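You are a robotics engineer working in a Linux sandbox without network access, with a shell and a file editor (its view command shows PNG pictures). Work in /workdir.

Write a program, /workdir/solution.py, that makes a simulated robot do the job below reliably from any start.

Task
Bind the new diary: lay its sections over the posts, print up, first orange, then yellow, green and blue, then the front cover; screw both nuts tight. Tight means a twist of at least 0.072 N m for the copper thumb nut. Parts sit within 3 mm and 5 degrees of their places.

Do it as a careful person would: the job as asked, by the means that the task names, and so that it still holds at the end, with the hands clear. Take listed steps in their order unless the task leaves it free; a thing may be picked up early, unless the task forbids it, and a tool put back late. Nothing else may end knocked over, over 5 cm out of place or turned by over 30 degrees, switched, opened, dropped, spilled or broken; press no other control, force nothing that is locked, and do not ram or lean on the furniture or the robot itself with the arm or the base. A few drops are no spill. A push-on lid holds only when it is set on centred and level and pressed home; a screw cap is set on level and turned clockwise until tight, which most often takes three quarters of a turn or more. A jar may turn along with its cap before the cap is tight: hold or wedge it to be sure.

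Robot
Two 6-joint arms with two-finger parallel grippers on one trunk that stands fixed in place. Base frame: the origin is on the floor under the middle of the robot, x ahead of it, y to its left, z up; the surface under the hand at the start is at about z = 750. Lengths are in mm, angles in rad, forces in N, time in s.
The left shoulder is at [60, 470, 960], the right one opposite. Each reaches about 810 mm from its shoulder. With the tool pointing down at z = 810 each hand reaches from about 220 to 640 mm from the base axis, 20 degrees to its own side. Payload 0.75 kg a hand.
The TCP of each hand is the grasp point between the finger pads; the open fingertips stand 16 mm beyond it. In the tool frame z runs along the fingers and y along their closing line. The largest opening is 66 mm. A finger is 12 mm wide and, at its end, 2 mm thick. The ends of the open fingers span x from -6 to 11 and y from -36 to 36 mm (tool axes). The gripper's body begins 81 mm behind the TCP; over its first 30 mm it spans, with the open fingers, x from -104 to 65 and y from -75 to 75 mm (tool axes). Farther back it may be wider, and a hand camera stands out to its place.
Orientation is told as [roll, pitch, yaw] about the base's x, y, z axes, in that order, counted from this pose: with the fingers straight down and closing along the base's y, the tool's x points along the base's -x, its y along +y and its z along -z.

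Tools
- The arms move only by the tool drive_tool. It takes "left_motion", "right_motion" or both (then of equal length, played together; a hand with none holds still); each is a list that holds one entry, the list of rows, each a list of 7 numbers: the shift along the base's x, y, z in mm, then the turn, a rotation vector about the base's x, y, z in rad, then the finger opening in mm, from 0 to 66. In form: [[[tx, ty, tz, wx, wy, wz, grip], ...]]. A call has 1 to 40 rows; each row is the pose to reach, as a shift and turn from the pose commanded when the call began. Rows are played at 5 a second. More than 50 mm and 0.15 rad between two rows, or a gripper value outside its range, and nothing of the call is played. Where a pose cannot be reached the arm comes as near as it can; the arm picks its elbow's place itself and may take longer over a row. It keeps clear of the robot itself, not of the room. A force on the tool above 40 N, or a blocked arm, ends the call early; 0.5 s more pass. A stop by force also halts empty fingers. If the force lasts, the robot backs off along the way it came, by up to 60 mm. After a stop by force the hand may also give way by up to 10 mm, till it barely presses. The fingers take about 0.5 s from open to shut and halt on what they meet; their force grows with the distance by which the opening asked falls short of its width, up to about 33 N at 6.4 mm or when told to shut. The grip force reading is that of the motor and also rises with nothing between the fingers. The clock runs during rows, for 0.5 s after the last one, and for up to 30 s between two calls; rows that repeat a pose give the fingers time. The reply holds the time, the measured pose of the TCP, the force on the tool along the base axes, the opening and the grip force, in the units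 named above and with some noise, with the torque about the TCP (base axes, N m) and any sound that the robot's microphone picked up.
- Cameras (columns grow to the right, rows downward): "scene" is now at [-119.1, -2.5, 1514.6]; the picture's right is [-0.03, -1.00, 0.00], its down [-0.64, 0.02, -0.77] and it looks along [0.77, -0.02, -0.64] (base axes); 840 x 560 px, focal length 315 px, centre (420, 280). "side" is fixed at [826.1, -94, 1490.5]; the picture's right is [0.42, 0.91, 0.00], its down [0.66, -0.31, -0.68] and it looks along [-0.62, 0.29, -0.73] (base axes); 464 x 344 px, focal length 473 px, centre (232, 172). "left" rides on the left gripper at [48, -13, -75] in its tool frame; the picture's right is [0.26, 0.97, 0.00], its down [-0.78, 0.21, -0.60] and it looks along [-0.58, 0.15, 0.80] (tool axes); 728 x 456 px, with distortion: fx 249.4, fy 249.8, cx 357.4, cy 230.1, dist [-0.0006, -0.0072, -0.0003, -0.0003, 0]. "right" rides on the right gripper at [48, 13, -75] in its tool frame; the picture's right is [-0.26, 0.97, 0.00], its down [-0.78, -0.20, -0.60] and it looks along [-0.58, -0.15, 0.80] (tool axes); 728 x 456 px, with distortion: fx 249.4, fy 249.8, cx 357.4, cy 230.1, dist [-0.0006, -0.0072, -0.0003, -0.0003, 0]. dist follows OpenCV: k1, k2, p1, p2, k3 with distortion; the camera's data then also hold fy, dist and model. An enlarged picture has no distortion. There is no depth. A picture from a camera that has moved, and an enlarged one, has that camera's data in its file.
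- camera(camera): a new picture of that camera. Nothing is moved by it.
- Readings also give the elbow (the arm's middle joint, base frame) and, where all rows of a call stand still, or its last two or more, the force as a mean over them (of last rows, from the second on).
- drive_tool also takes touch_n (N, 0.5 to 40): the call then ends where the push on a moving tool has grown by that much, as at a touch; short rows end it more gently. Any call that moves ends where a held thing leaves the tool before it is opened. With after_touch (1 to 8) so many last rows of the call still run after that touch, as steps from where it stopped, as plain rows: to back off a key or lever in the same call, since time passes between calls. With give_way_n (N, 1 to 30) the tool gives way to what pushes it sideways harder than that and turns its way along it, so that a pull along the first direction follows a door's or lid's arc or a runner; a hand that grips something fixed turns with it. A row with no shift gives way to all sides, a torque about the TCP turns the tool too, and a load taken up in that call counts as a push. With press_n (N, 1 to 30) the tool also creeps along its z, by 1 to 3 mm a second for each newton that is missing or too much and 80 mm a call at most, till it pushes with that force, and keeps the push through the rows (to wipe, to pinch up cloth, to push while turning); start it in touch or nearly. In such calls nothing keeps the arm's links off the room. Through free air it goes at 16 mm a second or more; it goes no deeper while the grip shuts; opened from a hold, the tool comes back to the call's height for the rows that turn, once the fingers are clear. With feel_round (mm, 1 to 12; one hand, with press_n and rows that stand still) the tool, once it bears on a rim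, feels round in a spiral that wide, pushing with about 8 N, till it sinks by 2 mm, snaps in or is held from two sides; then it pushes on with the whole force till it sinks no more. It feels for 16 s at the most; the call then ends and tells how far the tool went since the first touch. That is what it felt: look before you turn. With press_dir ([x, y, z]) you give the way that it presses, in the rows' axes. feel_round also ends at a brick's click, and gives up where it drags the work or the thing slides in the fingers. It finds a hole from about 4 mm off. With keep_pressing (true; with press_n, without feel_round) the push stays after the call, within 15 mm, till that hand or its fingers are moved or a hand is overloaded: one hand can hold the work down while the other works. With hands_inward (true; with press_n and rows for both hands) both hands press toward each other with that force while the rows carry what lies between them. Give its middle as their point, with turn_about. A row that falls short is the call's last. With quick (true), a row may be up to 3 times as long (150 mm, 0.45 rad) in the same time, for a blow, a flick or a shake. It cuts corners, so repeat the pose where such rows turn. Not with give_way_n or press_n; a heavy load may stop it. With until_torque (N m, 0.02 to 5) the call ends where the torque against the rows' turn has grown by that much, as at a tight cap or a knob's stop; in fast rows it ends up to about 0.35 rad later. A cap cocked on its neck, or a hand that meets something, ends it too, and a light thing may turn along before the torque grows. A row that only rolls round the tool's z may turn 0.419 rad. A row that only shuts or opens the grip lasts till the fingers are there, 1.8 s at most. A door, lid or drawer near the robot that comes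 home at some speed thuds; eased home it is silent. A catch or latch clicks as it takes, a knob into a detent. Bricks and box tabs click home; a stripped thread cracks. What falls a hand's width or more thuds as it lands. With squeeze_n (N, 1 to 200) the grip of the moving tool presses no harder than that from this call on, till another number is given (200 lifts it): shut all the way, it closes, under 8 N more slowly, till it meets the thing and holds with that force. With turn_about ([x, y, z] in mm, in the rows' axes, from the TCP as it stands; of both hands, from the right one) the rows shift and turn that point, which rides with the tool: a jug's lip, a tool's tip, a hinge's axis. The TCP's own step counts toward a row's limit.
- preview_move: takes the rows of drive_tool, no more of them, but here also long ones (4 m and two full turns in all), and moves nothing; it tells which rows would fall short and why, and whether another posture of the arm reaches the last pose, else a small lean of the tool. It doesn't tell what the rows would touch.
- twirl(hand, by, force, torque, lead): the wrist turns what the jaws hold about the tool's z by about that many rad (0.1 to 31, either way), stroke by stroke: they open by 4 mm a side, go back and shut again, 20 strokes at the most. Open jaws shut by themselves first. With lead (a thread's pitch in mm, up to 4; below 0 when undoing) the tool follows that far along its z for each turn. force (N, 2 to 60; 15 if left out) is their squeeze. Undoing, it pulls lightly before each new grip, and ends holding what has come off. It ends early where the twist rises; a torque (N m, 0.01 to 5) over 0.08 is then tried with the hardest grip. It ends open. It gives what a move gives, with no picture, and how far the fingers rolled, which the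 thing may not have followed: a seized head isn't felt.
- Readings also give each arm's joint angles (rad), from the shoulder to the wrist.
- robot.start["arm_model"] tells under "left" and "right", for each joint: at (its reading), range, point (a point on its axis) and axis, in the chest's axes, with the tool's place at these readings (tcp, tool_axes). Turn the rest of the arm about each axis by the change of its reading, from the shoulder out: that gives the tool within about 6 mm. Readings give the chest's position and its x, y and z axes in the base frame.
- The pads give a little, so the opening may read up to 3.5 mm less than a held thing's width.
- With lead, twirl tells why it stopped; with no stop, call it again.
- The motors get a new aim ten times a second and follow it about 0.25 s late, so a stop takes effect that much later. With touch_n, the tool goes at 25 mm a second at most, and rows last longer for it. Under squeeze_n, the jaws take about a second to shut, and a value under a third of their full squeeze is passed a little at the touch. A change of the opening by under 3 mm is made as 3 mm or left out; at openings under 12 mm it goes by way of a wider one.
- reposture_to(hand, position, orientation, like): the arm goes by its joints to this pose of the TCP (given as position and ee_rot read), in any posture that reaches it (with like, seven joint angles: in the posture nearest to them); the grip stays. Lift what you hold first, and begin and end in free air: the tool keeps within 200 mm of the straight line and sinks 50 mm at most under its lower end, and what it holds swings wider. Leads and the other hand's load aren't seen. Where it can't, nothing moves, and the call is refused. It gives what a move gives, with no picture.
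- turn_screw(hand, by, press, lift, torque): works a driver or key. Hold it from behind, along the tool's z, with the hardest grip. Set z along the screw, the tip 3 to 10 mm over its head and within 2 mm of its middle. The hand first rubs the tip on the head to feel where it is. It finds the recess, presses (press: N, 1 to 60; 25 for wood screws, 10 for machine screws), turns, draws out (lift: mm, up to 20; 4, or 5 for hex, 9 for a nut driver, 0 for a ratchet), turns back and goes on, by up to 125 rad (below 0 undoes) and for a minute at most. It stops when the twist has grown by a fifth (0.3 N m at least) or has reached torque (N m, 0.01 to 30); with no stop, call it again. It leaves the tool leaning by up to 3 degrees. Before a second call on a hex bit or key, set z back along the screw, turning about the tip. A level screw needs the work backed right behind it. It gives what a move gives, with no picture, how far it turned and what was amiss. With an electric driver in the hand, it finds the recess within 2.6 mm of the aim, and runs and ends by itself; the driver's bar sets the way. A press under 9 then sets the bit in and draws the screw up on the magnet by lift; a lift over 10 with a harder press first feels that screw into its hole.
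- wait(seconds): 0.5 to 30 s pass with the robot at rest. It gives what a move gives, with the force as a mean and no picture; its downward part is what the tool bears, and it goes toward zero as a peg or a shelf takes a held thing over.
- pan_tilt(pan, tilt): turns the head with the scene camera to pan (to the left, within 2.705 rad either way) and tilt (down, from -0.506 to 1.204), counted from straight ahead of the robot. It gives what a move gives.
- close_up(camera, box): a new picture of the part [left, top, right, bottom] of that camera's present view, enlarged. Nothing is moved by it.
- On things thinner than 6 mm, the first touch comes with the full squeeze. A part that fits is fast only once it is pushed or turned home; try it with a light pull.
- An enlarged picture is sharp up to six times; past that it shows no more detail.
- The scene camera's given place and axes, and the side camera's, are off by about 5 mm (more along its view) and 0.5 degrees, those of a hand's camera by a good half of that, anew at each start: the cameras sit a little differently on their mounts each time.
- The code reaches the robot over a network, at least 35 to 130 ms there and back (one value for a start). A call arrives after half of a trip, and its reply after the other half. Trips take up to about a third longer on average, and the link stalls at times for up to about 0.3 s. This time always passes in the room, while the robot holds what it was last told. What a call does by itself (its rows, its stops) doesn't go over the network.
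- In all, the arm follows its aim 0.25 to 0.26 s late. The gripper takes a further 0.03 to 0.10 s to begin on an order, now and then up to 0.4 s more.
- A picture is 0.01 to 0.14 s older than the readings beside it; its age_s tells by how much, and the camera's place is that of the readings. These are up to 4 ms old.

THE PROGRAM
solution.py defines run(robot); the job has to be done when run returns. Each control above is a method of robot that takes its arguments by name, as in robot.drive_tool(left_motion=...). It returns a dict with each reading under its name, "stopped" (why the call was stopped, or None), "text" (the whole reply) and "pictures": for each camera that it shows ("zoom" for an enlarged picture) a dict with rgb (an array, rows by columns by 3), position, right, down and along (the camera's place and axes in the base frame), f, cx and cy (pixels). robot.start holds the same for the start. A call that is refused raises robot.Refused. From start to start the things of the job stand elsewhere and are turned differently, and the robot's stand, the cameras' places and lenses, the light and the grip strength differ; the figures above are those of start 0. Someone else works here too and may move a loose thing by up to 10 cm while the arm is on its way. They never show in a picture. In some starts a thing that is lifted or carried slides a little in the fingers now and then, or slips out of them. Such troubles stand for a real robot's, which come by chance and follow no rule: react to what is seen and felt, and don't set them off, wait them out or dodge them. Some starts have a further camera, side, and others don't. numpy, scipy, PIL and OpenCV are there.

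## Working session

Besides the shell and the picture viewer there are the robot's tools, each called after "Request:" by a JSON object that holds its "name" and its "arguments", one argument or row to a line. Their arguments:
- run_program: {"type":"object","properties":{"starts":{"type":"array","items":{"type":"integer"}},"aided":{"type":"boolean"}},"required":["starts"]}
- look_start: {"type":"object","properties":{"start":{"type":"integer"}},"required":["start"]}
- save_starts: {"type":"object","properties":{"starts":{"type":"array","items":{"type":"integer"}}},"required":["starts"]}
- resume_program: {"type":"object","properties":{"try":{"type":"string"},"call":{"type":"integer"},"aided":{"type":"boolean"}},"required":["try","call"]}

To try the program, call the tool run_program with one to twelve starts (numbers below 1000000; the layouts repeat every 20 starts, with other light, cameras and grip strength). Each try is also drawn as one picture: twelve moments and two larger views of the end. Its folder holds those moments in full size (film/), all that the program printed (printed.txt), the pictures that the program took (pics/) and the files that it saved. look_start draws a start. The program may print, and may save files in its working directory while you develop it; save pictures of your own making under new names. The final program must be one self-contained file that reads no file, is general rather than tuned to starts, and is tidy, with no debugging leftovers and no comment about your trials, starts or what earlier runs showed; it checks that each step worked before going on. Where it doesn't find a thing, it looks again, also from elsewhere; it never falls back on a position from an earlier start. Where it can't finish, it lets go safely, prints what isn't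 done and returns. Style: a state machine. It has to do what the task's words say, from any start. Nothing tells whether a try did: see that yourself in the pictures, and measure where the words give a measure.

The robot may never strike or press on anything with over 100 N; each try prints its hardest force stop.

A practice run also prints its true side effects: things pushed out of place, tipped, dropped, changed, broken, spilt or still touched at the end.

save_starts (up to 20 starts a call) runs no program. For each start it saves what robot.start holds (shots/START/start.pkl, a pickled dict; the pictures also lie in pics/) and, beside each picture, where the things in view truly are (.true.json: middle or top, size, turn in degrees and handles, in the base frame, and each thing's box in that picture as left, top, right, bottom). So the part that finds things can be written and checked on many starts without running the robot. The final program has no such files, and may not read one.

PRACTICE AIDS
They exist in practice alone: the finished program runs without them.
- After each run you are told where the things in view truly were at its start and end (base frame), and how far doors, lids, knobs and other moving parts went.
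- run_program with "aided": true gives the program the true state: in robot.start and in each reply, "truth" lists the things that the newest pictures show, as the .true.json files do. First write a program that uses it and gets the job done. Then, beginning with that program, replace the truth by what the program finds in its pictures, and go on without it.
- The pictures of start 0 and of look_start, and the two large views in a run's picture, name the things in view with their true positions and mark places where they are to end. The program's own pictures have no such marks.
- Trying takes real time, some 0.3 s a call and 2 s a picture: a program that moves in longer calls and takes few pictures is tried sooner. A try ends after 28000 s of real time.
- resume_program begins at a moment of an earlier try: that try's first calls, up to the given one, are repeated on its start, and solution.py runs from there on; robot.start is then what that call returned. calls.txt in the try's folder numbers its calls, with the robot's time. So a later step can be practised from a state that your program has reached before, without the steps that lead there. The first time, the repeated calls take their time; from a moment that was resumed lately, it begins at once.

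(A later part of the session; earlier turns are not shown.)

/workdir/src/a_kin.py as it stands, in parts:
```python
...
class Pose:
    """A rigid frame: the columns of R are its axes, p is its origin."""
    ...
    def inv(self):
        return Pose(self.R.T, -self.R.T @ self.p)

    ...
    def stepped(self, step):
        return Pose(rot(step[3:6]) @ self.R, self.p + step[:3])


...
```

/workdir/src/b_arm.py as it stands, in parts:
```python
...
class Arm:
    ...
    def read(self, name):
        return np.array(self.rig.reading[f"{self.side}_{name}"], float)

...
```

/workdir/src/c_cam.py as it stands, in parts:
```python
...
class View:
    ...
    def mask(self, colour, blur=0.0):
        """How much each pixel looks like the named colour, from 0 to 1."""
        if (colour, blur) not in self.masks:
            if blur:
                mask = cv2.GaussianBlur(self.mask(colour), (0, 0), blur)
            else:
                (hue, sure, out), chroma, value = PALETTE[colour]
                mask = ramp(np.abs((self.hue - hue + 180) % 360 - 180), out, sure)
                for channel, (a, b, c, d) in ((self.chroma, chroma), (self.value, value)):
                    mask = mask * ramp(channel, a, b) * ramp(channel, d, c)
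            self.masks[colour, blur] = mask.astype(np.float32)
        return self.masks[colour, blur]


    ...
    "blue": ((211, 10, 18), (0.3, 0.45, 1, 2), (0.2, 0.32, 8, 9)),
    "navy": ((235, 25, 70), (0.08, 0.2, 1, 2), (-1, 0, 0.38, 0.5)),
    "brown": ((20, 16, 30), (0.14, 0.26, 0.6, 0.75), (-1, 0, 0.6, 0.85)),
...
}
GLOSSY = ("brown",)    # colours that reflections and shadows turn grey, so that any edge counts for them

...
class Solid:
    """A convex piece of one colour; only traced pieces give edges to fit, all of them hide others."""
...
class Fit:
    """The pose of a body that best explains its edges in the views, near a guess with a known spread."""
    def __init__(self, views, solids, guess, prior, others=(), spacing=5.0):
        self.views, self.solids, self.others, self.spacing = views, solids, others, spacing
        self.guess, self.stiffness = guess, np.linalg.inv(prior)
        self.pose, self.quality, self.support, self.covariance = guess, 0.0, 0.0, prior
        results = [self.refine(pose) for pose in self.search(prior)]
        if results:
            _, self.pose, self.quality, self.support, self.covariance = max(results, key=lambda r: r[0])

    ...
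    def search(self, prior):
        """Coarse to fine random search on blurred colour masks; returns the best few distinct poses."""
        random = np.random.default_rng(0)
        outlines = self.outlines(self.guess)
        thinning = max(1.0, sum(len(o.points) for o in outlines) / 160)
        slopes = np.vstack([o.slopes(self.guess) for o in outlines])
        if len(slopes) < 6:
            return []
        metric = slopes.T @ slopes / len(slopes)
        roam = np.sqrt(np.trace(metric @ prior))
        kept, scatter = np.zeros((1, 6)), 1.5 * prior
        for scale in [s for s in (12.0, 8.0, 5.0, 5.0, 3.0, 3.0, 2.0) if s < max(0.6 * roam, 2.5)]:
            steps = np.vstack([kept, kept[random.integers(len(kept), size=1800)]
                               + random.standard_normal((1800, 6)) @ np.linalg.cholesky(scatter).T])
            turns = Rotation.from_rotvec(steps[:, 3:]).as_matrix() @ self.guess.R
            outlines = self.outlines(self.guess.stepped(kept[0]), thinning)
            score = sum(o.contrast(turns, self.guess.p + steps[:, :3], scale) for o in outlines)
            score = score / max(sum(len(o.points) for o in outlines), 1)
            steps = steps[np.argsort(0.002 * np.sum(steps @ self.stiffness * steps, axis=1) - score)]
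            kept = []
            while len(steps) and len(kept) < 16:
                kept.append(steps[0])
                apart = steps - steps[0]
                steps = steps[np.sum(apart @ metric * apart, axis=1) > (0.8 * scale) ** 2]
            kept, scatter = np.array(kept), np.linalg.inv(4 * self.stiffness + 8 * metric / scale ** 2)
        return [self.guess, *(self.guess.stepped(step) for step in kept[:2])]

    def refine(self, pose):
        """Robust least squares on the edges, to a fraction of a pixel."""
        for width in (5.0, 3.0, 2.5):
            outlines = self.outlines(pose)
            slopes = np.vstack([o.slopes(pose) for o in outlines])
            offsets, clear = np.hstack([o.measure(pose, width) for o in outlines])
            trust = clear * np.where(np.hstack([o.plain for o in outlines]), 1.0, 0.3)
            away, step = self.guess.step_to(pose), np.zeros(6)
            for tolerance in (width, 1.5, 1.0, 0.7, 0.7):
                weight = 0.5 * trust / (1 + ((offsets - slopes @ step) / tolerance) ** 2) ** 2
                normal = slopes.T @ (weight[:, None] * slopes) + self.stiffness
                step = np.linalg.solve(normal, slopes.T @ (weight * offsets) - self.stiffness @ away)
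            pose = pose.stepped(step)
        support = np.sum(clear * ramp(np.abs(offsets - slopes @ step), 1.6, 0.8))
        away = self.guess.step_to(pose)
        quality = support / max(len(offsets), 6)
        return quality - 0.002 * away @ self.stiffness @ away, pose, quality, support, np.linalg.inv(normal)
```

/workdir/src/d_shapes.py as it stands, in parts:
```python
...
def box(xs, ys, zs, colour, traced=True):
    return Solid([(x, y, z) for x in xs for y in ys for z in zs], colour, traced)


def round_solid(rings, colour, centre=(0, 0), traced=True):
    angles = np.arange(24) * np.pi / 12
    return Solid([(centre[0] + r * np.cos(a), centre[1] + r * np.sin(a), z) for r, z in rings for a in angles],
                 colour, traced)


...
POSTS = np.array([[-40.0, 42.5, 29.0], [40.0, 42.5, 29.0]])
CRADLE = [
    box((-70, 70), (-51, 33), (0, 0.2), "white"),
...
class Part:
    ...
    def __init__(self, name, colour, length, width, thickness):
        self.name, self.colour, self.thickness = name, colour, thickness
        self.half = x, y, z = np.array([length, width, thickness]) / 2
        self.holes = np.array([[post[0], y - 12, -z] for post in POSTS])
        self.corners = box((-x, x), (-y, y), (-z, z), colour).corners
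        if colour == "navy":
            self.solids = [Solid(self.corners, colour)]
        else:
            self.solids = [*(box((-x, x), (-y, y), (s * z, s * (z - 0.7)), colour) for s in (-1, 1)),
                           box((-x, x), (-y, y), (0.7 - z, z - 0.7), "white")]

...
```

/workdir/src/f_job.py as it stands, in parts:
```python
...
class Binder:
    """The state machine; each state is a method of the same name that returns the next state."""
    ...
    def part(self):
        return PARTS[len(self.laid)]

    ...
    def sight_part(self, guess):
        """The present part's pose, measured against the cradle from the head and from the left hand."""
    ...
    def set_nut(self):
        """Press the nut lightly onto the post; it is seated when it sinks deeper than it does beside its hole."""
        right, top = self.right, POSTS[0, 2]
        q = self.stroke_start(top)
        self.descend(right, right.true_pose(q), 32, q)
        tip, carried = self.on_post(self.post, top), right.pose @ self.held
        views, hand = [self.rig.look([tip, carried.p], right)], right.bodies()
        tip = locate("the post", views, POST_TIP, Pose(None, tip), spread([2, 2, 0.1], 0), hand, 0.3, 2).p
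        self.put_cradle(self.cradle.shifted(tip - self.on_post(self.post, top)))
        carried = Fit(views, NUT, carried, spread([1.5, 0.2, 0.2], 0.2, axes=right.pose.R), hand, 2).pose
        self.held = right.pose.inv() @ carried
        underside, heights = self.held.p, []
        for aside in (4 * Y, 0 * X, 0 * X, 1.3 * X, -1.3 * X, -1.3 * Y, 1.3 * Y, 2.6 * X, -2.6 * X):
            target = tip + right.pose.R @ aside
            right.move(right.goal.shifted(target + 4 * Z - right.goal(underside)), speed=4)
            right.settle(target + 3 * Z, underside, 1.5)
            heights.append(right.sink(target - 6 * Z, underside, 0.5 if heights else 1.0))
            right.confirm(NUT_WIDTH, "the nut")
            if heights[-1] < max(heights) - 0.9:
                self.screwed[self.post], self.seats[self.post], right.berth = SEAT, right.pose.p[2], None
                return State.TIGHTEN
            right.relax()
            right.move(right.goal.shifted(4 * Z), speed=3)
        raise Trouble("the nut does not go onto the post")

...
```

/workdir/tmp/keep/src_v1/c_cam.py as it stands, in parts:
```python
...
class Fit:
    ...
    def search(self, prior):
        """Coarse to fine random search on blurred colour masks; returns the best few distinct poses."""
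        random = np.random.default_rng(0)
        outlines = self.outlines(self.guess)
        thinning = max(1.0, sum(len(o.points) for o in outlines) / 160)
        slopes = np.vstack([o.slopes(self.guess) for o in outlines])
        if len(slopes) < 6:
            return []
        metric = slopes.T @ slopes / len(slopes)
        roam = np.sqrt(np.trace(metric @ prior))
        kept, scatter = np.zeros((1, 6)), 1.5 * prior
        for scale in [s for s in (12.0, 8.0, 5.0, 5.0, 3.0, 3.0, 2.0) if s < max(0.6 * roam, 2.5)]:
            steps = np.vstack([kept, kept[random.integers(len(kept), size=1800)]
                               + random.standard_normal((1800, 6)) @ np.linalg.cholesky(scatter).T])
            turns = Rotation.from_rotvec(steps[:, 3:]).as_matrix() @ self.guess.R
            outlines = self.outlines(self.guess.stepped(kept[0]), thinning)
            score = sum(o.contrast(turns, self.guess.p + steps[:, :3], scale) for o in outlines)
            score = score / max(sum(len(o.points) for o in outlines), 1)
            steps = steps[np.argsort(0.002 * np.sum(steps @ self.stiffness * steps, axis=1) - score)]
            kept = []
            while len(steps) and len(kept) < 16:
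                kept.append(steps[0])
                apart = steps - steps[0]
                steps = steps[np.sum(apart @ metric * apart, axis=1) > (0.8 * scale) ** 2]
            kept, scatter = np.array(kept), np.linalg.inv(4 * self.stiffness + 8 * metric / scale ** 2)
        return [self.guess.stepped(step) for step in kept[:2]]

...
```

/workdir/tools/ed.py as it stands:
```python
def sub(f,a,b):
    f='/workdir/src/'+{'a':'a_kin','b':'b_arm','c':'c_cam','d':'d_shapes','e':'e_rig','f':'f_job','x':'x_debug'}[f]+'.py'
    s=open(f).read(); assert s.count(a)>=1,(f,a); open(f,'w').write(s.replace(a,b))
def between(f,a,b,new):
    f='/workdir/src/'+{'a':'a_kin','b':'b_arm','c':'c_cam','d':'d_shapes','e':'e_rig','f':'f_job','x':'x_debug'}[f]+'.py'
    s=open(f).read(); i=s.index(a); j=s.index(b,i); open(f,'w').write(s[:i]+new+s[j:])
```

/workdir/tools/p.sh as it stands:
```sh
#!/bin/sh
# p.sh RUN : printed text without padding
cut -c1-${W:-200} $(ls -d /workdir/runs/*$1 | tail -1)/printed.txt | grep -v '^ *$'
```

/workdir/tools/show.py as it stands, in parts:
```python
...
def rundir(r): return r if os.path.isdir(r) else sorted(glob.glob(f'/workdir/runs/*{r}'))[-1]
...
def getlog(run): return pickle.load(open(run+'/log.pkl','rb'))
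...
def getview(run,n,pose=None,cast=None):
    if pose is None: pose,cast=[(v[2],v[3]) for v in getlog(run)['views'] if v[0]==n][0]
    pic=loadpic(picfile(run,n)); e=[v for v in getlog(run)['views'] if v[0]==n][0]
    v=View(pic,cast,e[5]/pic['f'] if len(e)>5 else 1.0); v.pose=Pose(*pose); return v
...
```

```bash
cd /workdir && tools/p.sh 030_start32 | awk '/^== \[(2[89][0-9]|3[0-9][0-9])\] thread/{f=1} f' | grep -v -E "fit[0-9]+ sight_part \[[0-9]+\] |settle|grasp|fit.*sight_nut" | sed 's/nut at//; s/, ([^)]*), ([^)]*)\]//' | cut -c1-165 | head -90
```

```text
== [312] thread t=589
   fit127 sight_part [316, 317] q0.84 n396 d [-0.2  0.1  0.2] [ 0.1 -0.2 -0.1]
   fit130 sight_part [316, 317] q0.59 n218 d [-3.9 -0.  -0.1] [-0.3  0.3  3. ]
   fit131 sight_part [316, 317] q0.60 n221 d [-4. -0.  0.] [-0.2  0.3  3.1]
   [317] holes [-5.7 -3.5 13.5 -5.8  0.4 12.4] [-4.3  0.7  2.8] gap 2.0 cradle [354.1 -95.2 802. ] ([352.0, -100.0, 848.0], -87.0, 4, [842.0, 855.0])
   fit132 sight_part [321, 322] q0.81 n388 d [-0.   0.1  0.2] [ 0.  -0.1 -0. ]
   fit135 sight_part [321, 322] q0.64 n243 d [ 0.5 -1.7 -1. ] [ 0.2 -0.2  0.1]
   fit136 sight_part [321, 322] q0.64 n243 d [ 0.5 -1.7 -1. ] [ 0.2 -0.2  0.1]
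   [322] holes [ 0.8 -1.4  1.2  0.8 -1.6  1.1] [-3.9  0.1 -0.1] gap 2.0 cradle [354.1 -95.1 802. ] ([356.0, -98.0, 837.0], -90.0, 4, [832.0, 843.0])
   [338] sink right [-0.26  0.45  4.65] calls 15 Fz 9.0
   fit137 sight_part [339, 340] q0.82 n402 d [-0.  -0.1 -0. ] [ 0.1 -0.1  0. ]
   fit140 sight_part [339, 340] q0.69 n224 d [ 0.1 -0.4  0.1] [-0.2  0.  -0. ]
   [340] holes [-0.1  0.  -0.4 -0.1  0.3 -0.4] [-4.   0.1  0.2] gap 2.0 cradle [354.1 -95.2 802. ] ([355.0, -96.0, 836.0], -90.0, 4, [830.0, 841.0])
   fit141 sight_part [343, 344] q0.77 n361 d [0.1 0.  0.1] [ 0.1 -0.2  0. ]
   fit144 sight_part [343, 344] q0.67 n220 d [-0.1  2.1  0.4] [-0.3  0.1 -0.2]
   [344] holes [-0.4  1.7  5.3 -0.4  1.6  4.7] [-5.   0.5 -0.1] gap 2.0 cradle [354.2 -95.2 802. ] ([355.0, -97.0, 841.0], -90.0, 5, [835.0, 848.0])
   fit145 sight_part [349, 350] q0.82 n384 d [ 0.  -0.   0.1] [ 0.1 -0.2 -0. ]
   fit148 sight_part [349, 350] q0.56 n211 d [-0.8 -0.1  0.9] [0.5 0.1 0.2]
   fit149 sight_part [349, 350] q0.58 n189 d [-0.5 -0.   0.4] [0. 0. 0.]
   [350] holes [-0.5 -0.4  5.9 -0.5  0.   6. ] [-3.6 -0.1  0.3] gap 2.0 cradle [354.2 -95.2 802. ] ([356.0, -99.0, 840.0], -90.0, 4, [835.0, 846.0])
   [363] sink right [0.26 0.34 5.17] calls 12 Fz 9.3
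   fit150 sight_part [364, 365] q0.79 n384 d [-0.2 -0.1  0.1] [ 0.1 -0.1  0. ]
   fit153 sight_part [364, 365] q0.57 n216 d [ 0.8 -1.9 -0.5] [ 1.2 -0.3 -0. ]
   fit154 sight_part [364, 365] q0.57 n216 d [ 0.8 -1.9 -0.5] [ 1.2 -0.3 -0. ]
   [365] holes [ 1.2 -1.4  0.4  1.2 -1.4  0.5] [-2.8 -0.  -0. ] gap 2.0 cradle [354.1 -95.3 802. ] ([356.0, -98.0, 836.0], -90.0, 3, [831.0, 840.0])
   fit155 sight_part [368, 369] q0.80 n376 d [0.1 0.1 0.2] [ 0.1 -0.1 -0. ]
   fit158 sight_part [368, 369] q0.66 n216 d [-0.4  1.8  0.1] [-1.1  0.   0. ]
   [369] holes [-0.2  0.7  5.3 -0.2  0.6  4.7] [-4.7  0.4 -0. ] gap 2.0 cradle [354.1 -95.2 802. ] ([355.0, -98.0, 841.0], -90.0, 5, [834.0, 847.0])
   fit159 sight_part [372, 373] q0.78 n372 d [ 0.  -0.1  0.1] [ 0.1 -0.2  0. ]
   fit162 sight_part [372, 373] q0.65 n213 d [0.  0.3 0.4] [ 0.1 -0.1  0. ]
   [373] holes [-0.4  0.6  3.  -0.4  0.5  2.6] [-4.3  0.3 -0.1] gap 2.0 cradle [354.2 -95.3 802. ] ([355.0, -98.0, 838.0], -90.0, 4, [833.0, 844.0])
   [390] sink right [-0.05  0.69  5.23] calls 16 Fz 6.2
   fit163 sight_part [391, 392] q0.82 n407 d [-0.  -0.1 -0. ] [ 0.1 -0.2  0. ]
   fit166 sight_part [391, 392] q0.59 n225 d [ 0.5 -2.1 -1. ] [ 0.4  0.1 -0.1]
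   fit167 sight_part [391, 392] q0.60 n226 d [ 0.5 -2.1 -1. ] [ 0.4  0.1 -0.1]
   [392] holes [ 1.6 -1.5 -0.6  1.6 -1.2 -0.5] [-3.3 -0.1  0.2] gap 2.0 cradle [354.1 -95.4 802. ] ([357.0, -98.0, 835.0], -90.0, 3, [830.0, 840.0])
   fit168 sight_part [395, 396] q0.83 n394 d [-0.   0.2  0.2] [ 0.1 -0.2 -0. ]
   fit171 sight_part [395, 396] q0.68 n221 d [-0.7  2.4  0.7] [-0.3  0.2  0.2]
   [396] holes [0.3 0.3 5.  0.3 0.7 4.5] [-4.5  0.3  0.4] gap 2.0 cradle [354.1 -95.1 802. ] ([356.0, -98.0, 840.0], -90.0, 5, [834.0, 846.0])
   fit172 sight_part [402, 403] q0.78 n367 d [ 0.6 -1.2 -1. ] [ 0.  -0.  -0.1]
   fit175 sight_part [402, 403] q0.61 n213 d [ 0.8 -1.4  0. ] [-0.2 -0.1 -0.2]
   fit176 sight_part [402, 403] q0.61 n213 d [ 0.9 -1.4 -0. ] [-0.2 -0.1 -0.2]
   [403] holes [-0.3 -0.   3.8 -0.3 -0.7  3.6] [-4.7  0.1 -0.5] gap 2.0 cradle [354.7 -96.3 802. ] ([355.0, -99.0, 839.0], -91.0, 5, [833.0, 846.0])
   [416] sink right [0.15 0.73 4.62] calls 12 Fz 8.1
   fit177 sight_part [417, 418] q0.84 n410 d [-0.6  1.   0.1] [ 0.1 -0.2  0.1]
   fit180 sight_part [417, 418] q0.67 n256 d [ 3.2  2.4 -6. ] [-0.2 -0.6  0.1]
   [418] holes [ 3.   1.9 -7.   3.   2.4 -6.2] [-4.  -0.6  0.3] gap 2.0 cradle [354.1 -95.3 802. ] ([355.0, -98.0, 835.0], -90.0, 4, [829.0, 840.0])
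== [418] lower t=691
== [424] check_part t=703
   fit181 sight_part [425, 426] q0.86 n438 d [0.  0.1 0.2] [ 0.1 -0.2 -0. ]
   fit184 sight_part [425, 426] q0.64 n267 d [-0.6 -1.4  1.1] [1.1 0.  0. ]
   fit185 sight_part [425, 426] q0.63 n265 d [-0.6 -1.4  1.1] [1.1 0.  0. ]
   [426] holes [-0.6 -1.5 -7.  -0.6 -1.4 -7.1] [1.1 0.  0. ] gap 11.9 cradle [354.1 -95.2 802. ] ([354.0, -98.0, 825.0], -90.0, 1, [823.0, 828.0])
== [426] choose t=703
== [426] find_nut t=703
   fit188 nuts_in [429] q0.93 n14 d [1.9 0.8 0. ] [-0.  0.  0.]
   fit189 nuts_in [429] q1.00 n17 d [1.3 0.1 0. ] [0. 0. 0.]
== [429] pick_nut t=718
   [429] plan right [248.6  37.4 765. ] [ 0.  0. -1.] None nuts [[249.0, 37.0, 749.0], [377.0, 13.0, 749.0]]
   [432]  [247.1  38.1 749. ] [([248.0, 35.0, 755.0], 158.0, 0), ([377.0, 11.0, 755.0], -179.0, 0)]
   [443] sink right [-0.46  0.63  9.34] calls 10 Fz 10.0
== [447] set_nut t=747
   fit191 set_nut [450] q0.49 n8 d [-0.5 -0.6  0. ] [-0.  0. -0.]
   fit192 set_nut [450] q0.49 n8 d [-0.5 -0.7  0. ] [ 0. -0. -0.]
   fit193 set_nut [450] q0.47 n24 d [ 0.2 -0.  -0. ] [ 0. -0.  0.]
   [459] sink right [-0.51 -0.64  6.43] calls 7 Fz 5.4
   [473] sink right [-0.    1.45 11.88] calls 4 Fz 0.2
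   [487] sink right [0.34 0.59 4.4 ] calls 11 Fz 7.4
== [487] tighten t=784
   [488] stroke 4.7 0.75 [ 1.46 -1.01  5.24] 18.9 0.13
   [493]  [393.1 -53.4 828.7] [([395.0, -55.0, 835.0], -83.0, 0), ([377.0, 11.0, 755.0], -179.0, 0)]
   [502] stroke 4.71 1.5 [ 0.24 -3.14  6.61] 18.9 0.14
   [508]  [391.8 -55.1 828.1] [([394.0, -57.0, 835.0], 6.0, 0), ([377.0, 11.0, 755.0], -179.0, 0)]
   [516] stroke 4.71 2.25 [ 1.54 -3.53  4.96] 18.9 0.14
   [521]  [391.9 -57.1 827.5] [([393.0, -59.0, 834.0], 94.0, 0), ([377.0, 11.0, 755.0], -179.0, 0)]
   [528] stroke 4.72 3.0 [ 1.04 -1.2   6.67] 18.9 0.12
   [532]  [391.4 -57.7 826.9] [([393.0, -59.0, 834.0], -178.0, 0), ([377.0, 11.0, 755.0], -179.0, 0)]
   [535] stroke 4.69 3.75 [ 1.28 -1.81  4.19] 18.7 0.15
   [541]  [391.1 -58.6 826.3] [([393.0, -60.0, 833.0], -91.0, 0), ([377.0, 11.0, 755.0], -179.0, 0)]
   [544] drive_tool: ['stopped in row 10 (right hand): the torque grew by the amount asked; the commanded pose is now the measured one'] stopped in row 10 (right han
   [544] stroke 1.27 3.95 [ 0.77 -0.83  4.44] 18.7 -0.24
   [552]  [391.4 -61.3 826.1] [([393.0, -63.0, 833.0], -166.0, 0), ([377.0, 11.0, 755.0], -179.0, 0)]
   [564] twist 0.05 0.2025 [-1.76 -0.06  4.66] 18.9
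== [567] choose t=931
== [567] find_nut t=931
   fit201 nuts_in [571] q0.93 n14 d [1.8 0.8 0. ] [-0.  0.  0.]
== [571] pick_nut t=942
   [571] plan right [377.3  12.8 765. ] [ 0.  0. -1.] None nuts [[377.0, 13.0, 749.0]]
   [574]  [377.4  12.  749. ] [([393.0, -63.0, 833.0], -174.0, 0), ([377.0, 11.0, 755.0], -179.0, 0)]
   [585] sink right [-0.62  0.69  9.56] calls 10 Fz 5.9
```

```bash
cd /workdir && COLS=2 W=760 H=520 python3 tools/show.py 030_start32 162 180; tools/p.sh 030_start29 | awk '/^== \[(2[89][0-9]|3[0-9][0-9])\] (fetch|hand)/{f=1} f' | cut -c1-150 | head -28
```

```text
== [293] fetch t=512
   fit118 find_sorter [296] q0.50 n51 d [-17.   -2.5  -0.1] [0.  0.  1.2]
   fit119 find_sorter [296] q0.82 n70 d [-18.2  -1.6  -0.1] [0.  0.  1.1]
   fit120 find_sorter [296] q0.51 n46 d [ 5.5 -0.7  0. ] [ 0.   0.  -2.8]
   fit121 fetch [297] q0.88 n231 d [ 0.1 -0.1  0.1] [-0.   0.2 -0. ]
   fit122 fetch [297] q0.81 n95 d [0.1 0.1 0. ] [0.1 0.  0.1]
   fit123 fetch [300] q0.34 n23 d [-0.  -0.9  0. ] [ 0.1 -0.   0.1]
   fit124 fetch [300] q0.36 n25 d [-0.  -0.8  0. ] [ 0.2 -0.   0.1]
   [301] settle left [-0.32  0.72 -0.04] calls 0 Fz 1.7
   [302] settle left [-0.49  0.74 -0.09] calls 0 Fz 2.4
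   [303] grasp left 2.0 33.2
== [305] hand_over t=542
   fit125 hand_over [307] q0.93 n209 d [-0.3  0.1  1.5] [-0.3  0.5  0.1]
   fit126 hand_over [310] q0.86 n127 d [ 0.7 -0.3 -0.1] [ 0.  -0.2  0. ]
   [311] settle right [ 0.93 -0.03  2.05] calls 0 Fz 3.3
   [313] settle right [ 0.31  0.45 -0.13] calls 1 Fz 3.3
   [314] grasp right 2.0 33.3
== [316] thread t=565
   fit127 sight_part [320, 321] q0.76 n337 d [-0.1 -0.1  0.3] [ 0.2 -0.1 -0. ]
   fit128 sight_part [320] q0.94 n195 d [ 0.3  0.1 -0.2] [ 0.  -0.1 -0. ]
   fit129 sight_part [321] q0.59 n139 d [ 0.  -0.1  0.2] [ 0. -0. -0.]
   fit130 sight_part [320, 321] q0.36 n124 d [-0.  -0.8 -1.2] [-0.3  0.1  0. ]
   fit131 sight_part [320, 321] q0.36 n125 d [-0.  -0.8 -1.2] [-0.3  0.1  0. ]
THREAD: the front cover is not where it was expected
== [321] recover t=578
   fit132 find_cradle [328] q0.83 n78 d [ 0.2  0.1 -0.1] [-0.  -0.  -0.1]
   fit133 find_cradle [328] q0.82 n75 d [-0.6  1.2 -0.1] [-0.  -0.  -0.1]
   fit134 find_cradle [328] q0.57 n48 d [14.3 -2.8  0.1] [-0.  -0.  -5.1]
```

View /workdir/tmp/m.png

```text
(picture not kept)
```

```bash
cd /workdir && tools/p.sh 030_start32 | grep -E "fit(1[2-8][0-9]) sight_part \[[0-9]+\] " | cut -c1-80 | awk 'NR%2==1{a=$0;next}{print a, substr($0,22)}' | tail -16; COLS=2 W=660 H=440 python3 tools/show.py 030_start32 160 161; cp tmp/m.png tmp/m1.png;  COLS=2 W=660 H=440 python3 tools/show.py 030_start29 130; python3 -c "
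import cv2,numpy as np
cv2.imwrite('/workdir/tmp/m.png',np.vstack([cv2.imread('/workdir/tmp/m1.png'),cv2.imread('/workdir/tmp/m.png')]))"
```

```text
   fit128 sight_part [316] q0.84 n201 d [ 0.1 -1.5 -0.1] [-0.1 -0.1 -0.1] [317] q0.82 n192 d [ 0.2 -0.2  0. ] [ 0.  -0.  -0.1]
   fit133 sight_part [321] q0.93 n222 d [ 0.3  0.1 -0.4] [-0.  -0.1 -0. ] [322] q0.74 n179 d [ 0.5 -0.1  0.1] [-0. -0. -0.]
   fit138 sight_part [339] q0.93 n226 d [ 0.2  0.1 -0.4] [-0.  -0.1 -0. ] [340] q0.70 n168 d [0.5 0.  0.1] [-0. -0. -0.]
   fit142 sight_part [343] q0.81 n214 d [ 0.  -1.6 -0.1] [-0.  -0.1 -0.1] [344] q0.65 n153 d [ 0.2 -0.1  0.1] [-0. -0. -0.]
   fit146 sight_part [349] q0.80 n208 d [ 0.1 -1.6 -0.1] [-0.  -0.1 -0.1] [350] q0.79 n185 d [ 0.1 -0.4 -0.3] [ 0.  -0.  -0.1]
   fit151 sight_part [364] q0.93 n224 d [ 0.3  0.2 -0.4] [-0.  -0.1 -0.1] [365] q0.76 n185 d [ 0.5 -0.1 -0. ] [-0.  -0.  -0.1]
   fit156 sight_part [368] q0.81 n201 d [ 0.1 -1.6 -0.1] [-0.1 -0.1 -0. ] [369] q0.76 n180 d [ 0.4 -0.2  0. ] [-0. -0. -0.]
   fit160 sight_part [372] q0.80 n203 d [ 0.  -1.5 -0.1] [-0.  -0.1 -0.1] [373] q0.73 n173 d [ 0.4 -0.1  0.1] [-0.  -0.  -0.1]
   fit164 sight_part [391] q0.83 n201 d [ 0.1  0.2 -0.4] [ 0.  -0.1 -0.1] [392] q0.81 n202 d [ 0.5 -0.   0. ] [ 0.  -0.  -0.1]
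   fit169 sight_part [395] q0.84 n198 d [ 0.1 -1.6 -0.1] [-0.1 -0.1 -0.1] [396] q0.81 n194 d [ 0.4 -0.2  0. ] [-0. -0. -0.]
   fit173 sight_part [402] q0.83 n218 d [-0.2 -0.5 -0.4] [-0.  -0.1  0. ] [403] q0.84 n197 d [-0.1  0.8 -0.1] [0. 0. 0.]
   fit178 sight_part [417] q0.82 n200 d [ 0.1 -1.5 -0.2] [-0.1 -0.1 -0.1] [418] q0.81 n202 d [-0.  -0.2 -0.2] [ 0.1 -0.  -0.1]
   fit182 sight_part [425] q0.92 n225 d [ 0.3  0.1 -0.4] [-0.  -0.1 -0. ] [426] q0.80 n215 d [ 0.1 -0.   0.2] [ 0.  -0.  -0.1]
```

View /workdir/tmp/m.png

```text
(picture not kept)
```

```bash
cd /workdir && cat > tools/reg.py <<'E'
"""reg.py RUN... : redo the logged part sightings with the present code and compare with the truth"""
import sys; sys.path.insert(0,'/workdir/tools')
from show import *
import show
exec(open('/workdir/src/f_job.py').read())
FITS=[]; _i=Fit.__init__
def _f(self,*a,**k): _i(self,*a,**k); FITS.append(self)
Fit.__init__=_f
def cases(r):
    run=rundir(r); log=getlog(run); L=log['fits']; groups={}
    for F in L:
        if F['who']=='sight_part' and len(F['views'])==2: groups.setdefault(F['views'][0][0],[]).append(F)
    for n,g in groups.items():
        F=g[0]; T=[v[4] for v in log['views'] if v[0]==n+1][0]
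        yield run,n,F,g[-1],T
def redo(run,F):
    vs=[getview(run,*v) for v in F['views']]; oth=[([Solid(*x) for x in s],Pose(*p)) for s,p in F['others']]
    j=Binder.__new__(Binder); j.cradle=Pose(*F['guess']); j.laid=[j.cradle.inv()@p for s,p in oth[4:-1]]; j.screwed={}; j.left=None
    j.arm_bodies=lambda:oth[:4]
    class R: pass
    j.rig=R(); it=iter(vs); j.rig.look=lambda *a,**k:next(it); FITS.clear()
    try: return j,j.sight_part(oth[-1][1])
    except Trouble as t: return j,None
if __name__=='__main__':
  for r in sys.argv[1:]:
    rows={}
    for k,(run,n,F,G,T) in enumerate(cases(r)):
        np_=len(F['others'])-5
        if len(rows.get(np_,[]))>=(9 if np_==4 else 4): continue
        j,s=redo(run,F)
        if s is None: print(r,n,'TROUBLE',[round(f.quality,2) for f in FITS]); continue
        t=T.get(j.part.name.split()[1]); b=T['back']; c=T.get('binding',b)
        e=(s.p-j.cradle.p)-(np.array(t['centre'])-[b['centre'][0],(b['centre'][1]+c['centre'][1])/2-.3,803])
        rows.setdefault(np_,[]).append([*e,FITS[0].quality,FITS[-1].quality,len(FITS)])
        if np.abs(e).max()>1.6: print('   outlier',r,n,j.part.colour,e,[round(f.quality,2) for f in FITS])
    for name,A in (('sections',np.array(sum((rows.get(i,[]) for i in range(4)),[]))),('cover',np.array(rows.get(4,[])))):
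        if len(A): print(r,'%-8s'%name,len(A),'mean',A[:,:3].mean(0),'sd',A[:,:3].std(0),'min q',A[:,3:5].min(0),'fits %.1f'%A[:,5].mean(),flush=True)
E
PYTHONPATH=tools python3 - <<'E'
from ed import *
sub('c','PALETTE[colour]','PALETTE[colour.split()[0]]')
sub('c','"U8"','"U12"')
sub('c','GLOSSY = ("brown",)    # colours that reflections and shadows turn grey, so that any edge counts for them','# Reflections and shadows turn these grey, so any edge counts for them.\nGLOSSY = ("brown", "brown top", "navy", "navy top")')
sub('c','"navy": ((235, 25, 70), (0.08, 0.2, 1, 2), (-1, 0, 0.38, 0.5))','"navy": ((235, 25, 70), (0.03, 0.16, 1, 2), (-1, 0, 0.38, 0.55))')
sub('c','''        results = [self.refine(pose) for pose in self.search(prior)]
        if results:
''','''        results = [self.refine(pose, (5.0, 3.0, 2.5)) for pose in self.search(prior)]
        if results:
            results.append(self.refine(guess, (2.5, 2.5, 2.5)))
''')
sub('c','return [self.guess, *(self.guess.stepped(step) for step in kept[:2])]','return [self.guess.stepped(step) for step in kept[:2]]')
sub('c','def refine(self, pose):','def refine(self, pose, widths):')
sub('c','for width in (5.0, 3.0, 2.5):','for width in widths:')
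between('d','CRADLE = [','POST_TIP','''CRADLE_RIM = [((-88.4, 88.4), (55.1, 67)), *(((76.6 * s, 88.4 * s), (-64.9, 55.1)) for s in (-1, 1)),
              *(((60.5 * s, 76.6 * s), (-64.9, -55.1)) for s in (-1, 1))]
CRADLE = [
    box((-70, 70), (-51, 33), (0, 0.2), "white"),
    box((-76, 76), (-54.5, 54.5), (-3, 0), "navy", False),
    *(box(xs, ys, (-53, -0.1), "brown") for xs, ys in CRADLE_RIM),
    *(box(xs, ys, (-0.1, 0), "brown top") for xs, ys in CRADLE_RIM),
    box((-76.6, 76.6), (-25, 55.1), (-53, -3), "brown", False),
    *(box((60.5 * s, 76.6 * s), (-55.1, -25), (-53, -3), "brown", False) for s in (-1, 1)),
    *(round_solid([(2.5, 0), (2.5, 28), (1.5, 29)], "copper", post[:2], False) for post in POSTS),
]

''')
sub('d','self.solids = [Solid(self.corners, colour)]','self.solids = [box((-x, x), (-y, y), (-z, z - 0.1), "navy"), box((-x, x), (-y, y), (z - 0.1, z), "navy top")]')
E
sed -i 's/f.refine(Pose(\*F\[.pose.\]))/f.refine(Pose(*F["pose"]),(2.5,2.5))/' tools/calib.py
python3 tools/reg.py 030_start32 030_start25 > tmp/o1.txt & python3 tools/reg.py 030_start29 030_start31; wait; cat tmp/o1.txt
```

```text
   outlier 030_start29 356 navy [-0.78  2.22  1.11] [np.float64(0.74), np.float64(0.73), np.float64(0.87), np.float64(0.63), np.float64(0.74)]
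030_start29 sections 16 mean [0.34 0.11 0.51] sd [0.43 0.31 0.45] min q [0.7  0.72] fits 4.6
030_start29 cover    9 mean [0.2  0.34 0.16] sd [0.61 0.72 0.38] min q [0.7  0.68] fits 4.7
030_start31 sections 16 mean [ 0.36 -0.08  0.5 ] sd [0.36 0.26 0.46] min q [0.64 0.66] fits 4.7
030_start31 cover    4 mean [ 0.29 -0.18 -0.19] sd [0.36 0.43 0.33] min q [0.64 0.81] fits 4.8
   outlier 030_start32 349 navy [-0.61  2.65  2.38] [np.float64(0.81), np.float64(0.91), np.float64(0.75), np.float64(0.8)]
030_start32 sections 16 mean [0.09 0.12 0.59] sd [0.52 0.29 0.38] min q [0.75 0.76] fits 4.0
030_start32 cover    9 mean [0.84 0.24 0.58] sd [0.56 0.87 0.68] min q [0.79 0.8 ] fits 4.0
030_start25 sections 16 mean [0.16 0.35 0.62] sd [0.57 0.35 0.38] min q [0.75 0.62] fits 4.1
030_start25 cover    9 mean [0.02 0.36 0.29] sd [0.16 0.28 0.31] min q [0.78 0.86] fits 4.0
```

```bash
cd /workdir && ls && wc -l src/*.py && cat tools/mk.sh tools/s.sh
```

```text
__pycache__
pics
runs
shots
solution.py
src
start0
tmp
tools
  131 src/a_kin.py
  256 src/b_arm.py
  272 src/c_cam.py
   85 src/d_shapes.py
  198 src/e_rig.py
  605 src/f_job.py
  116 src/x_debug.py
   15 src/x_util.py
 1678 total
#!/bin/sh
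cd /workdir; cat src/a_kin.py src/b_arm.py src/c_cam.py src/d_shapes.py src/e_rig.py "$@" > solution.py; python3 -m py_compile solution.py
#!/bin/sh
# s.sh RUNPREFIX : troubles and outcome of each try
for r in /workdir/runs/$1_*; do echo "## $(basename $r)"; grep -v '^ *$' $r/printed.txt | awk '/^== /{s=$2" "$3} /^[A-Z]/{print s": "$0} /drive_tool:|reposture_to:|wait:/{ if ($0 !~ /torque grew/) print s": "$0}' | cut -c1-${W:-170}; done
```

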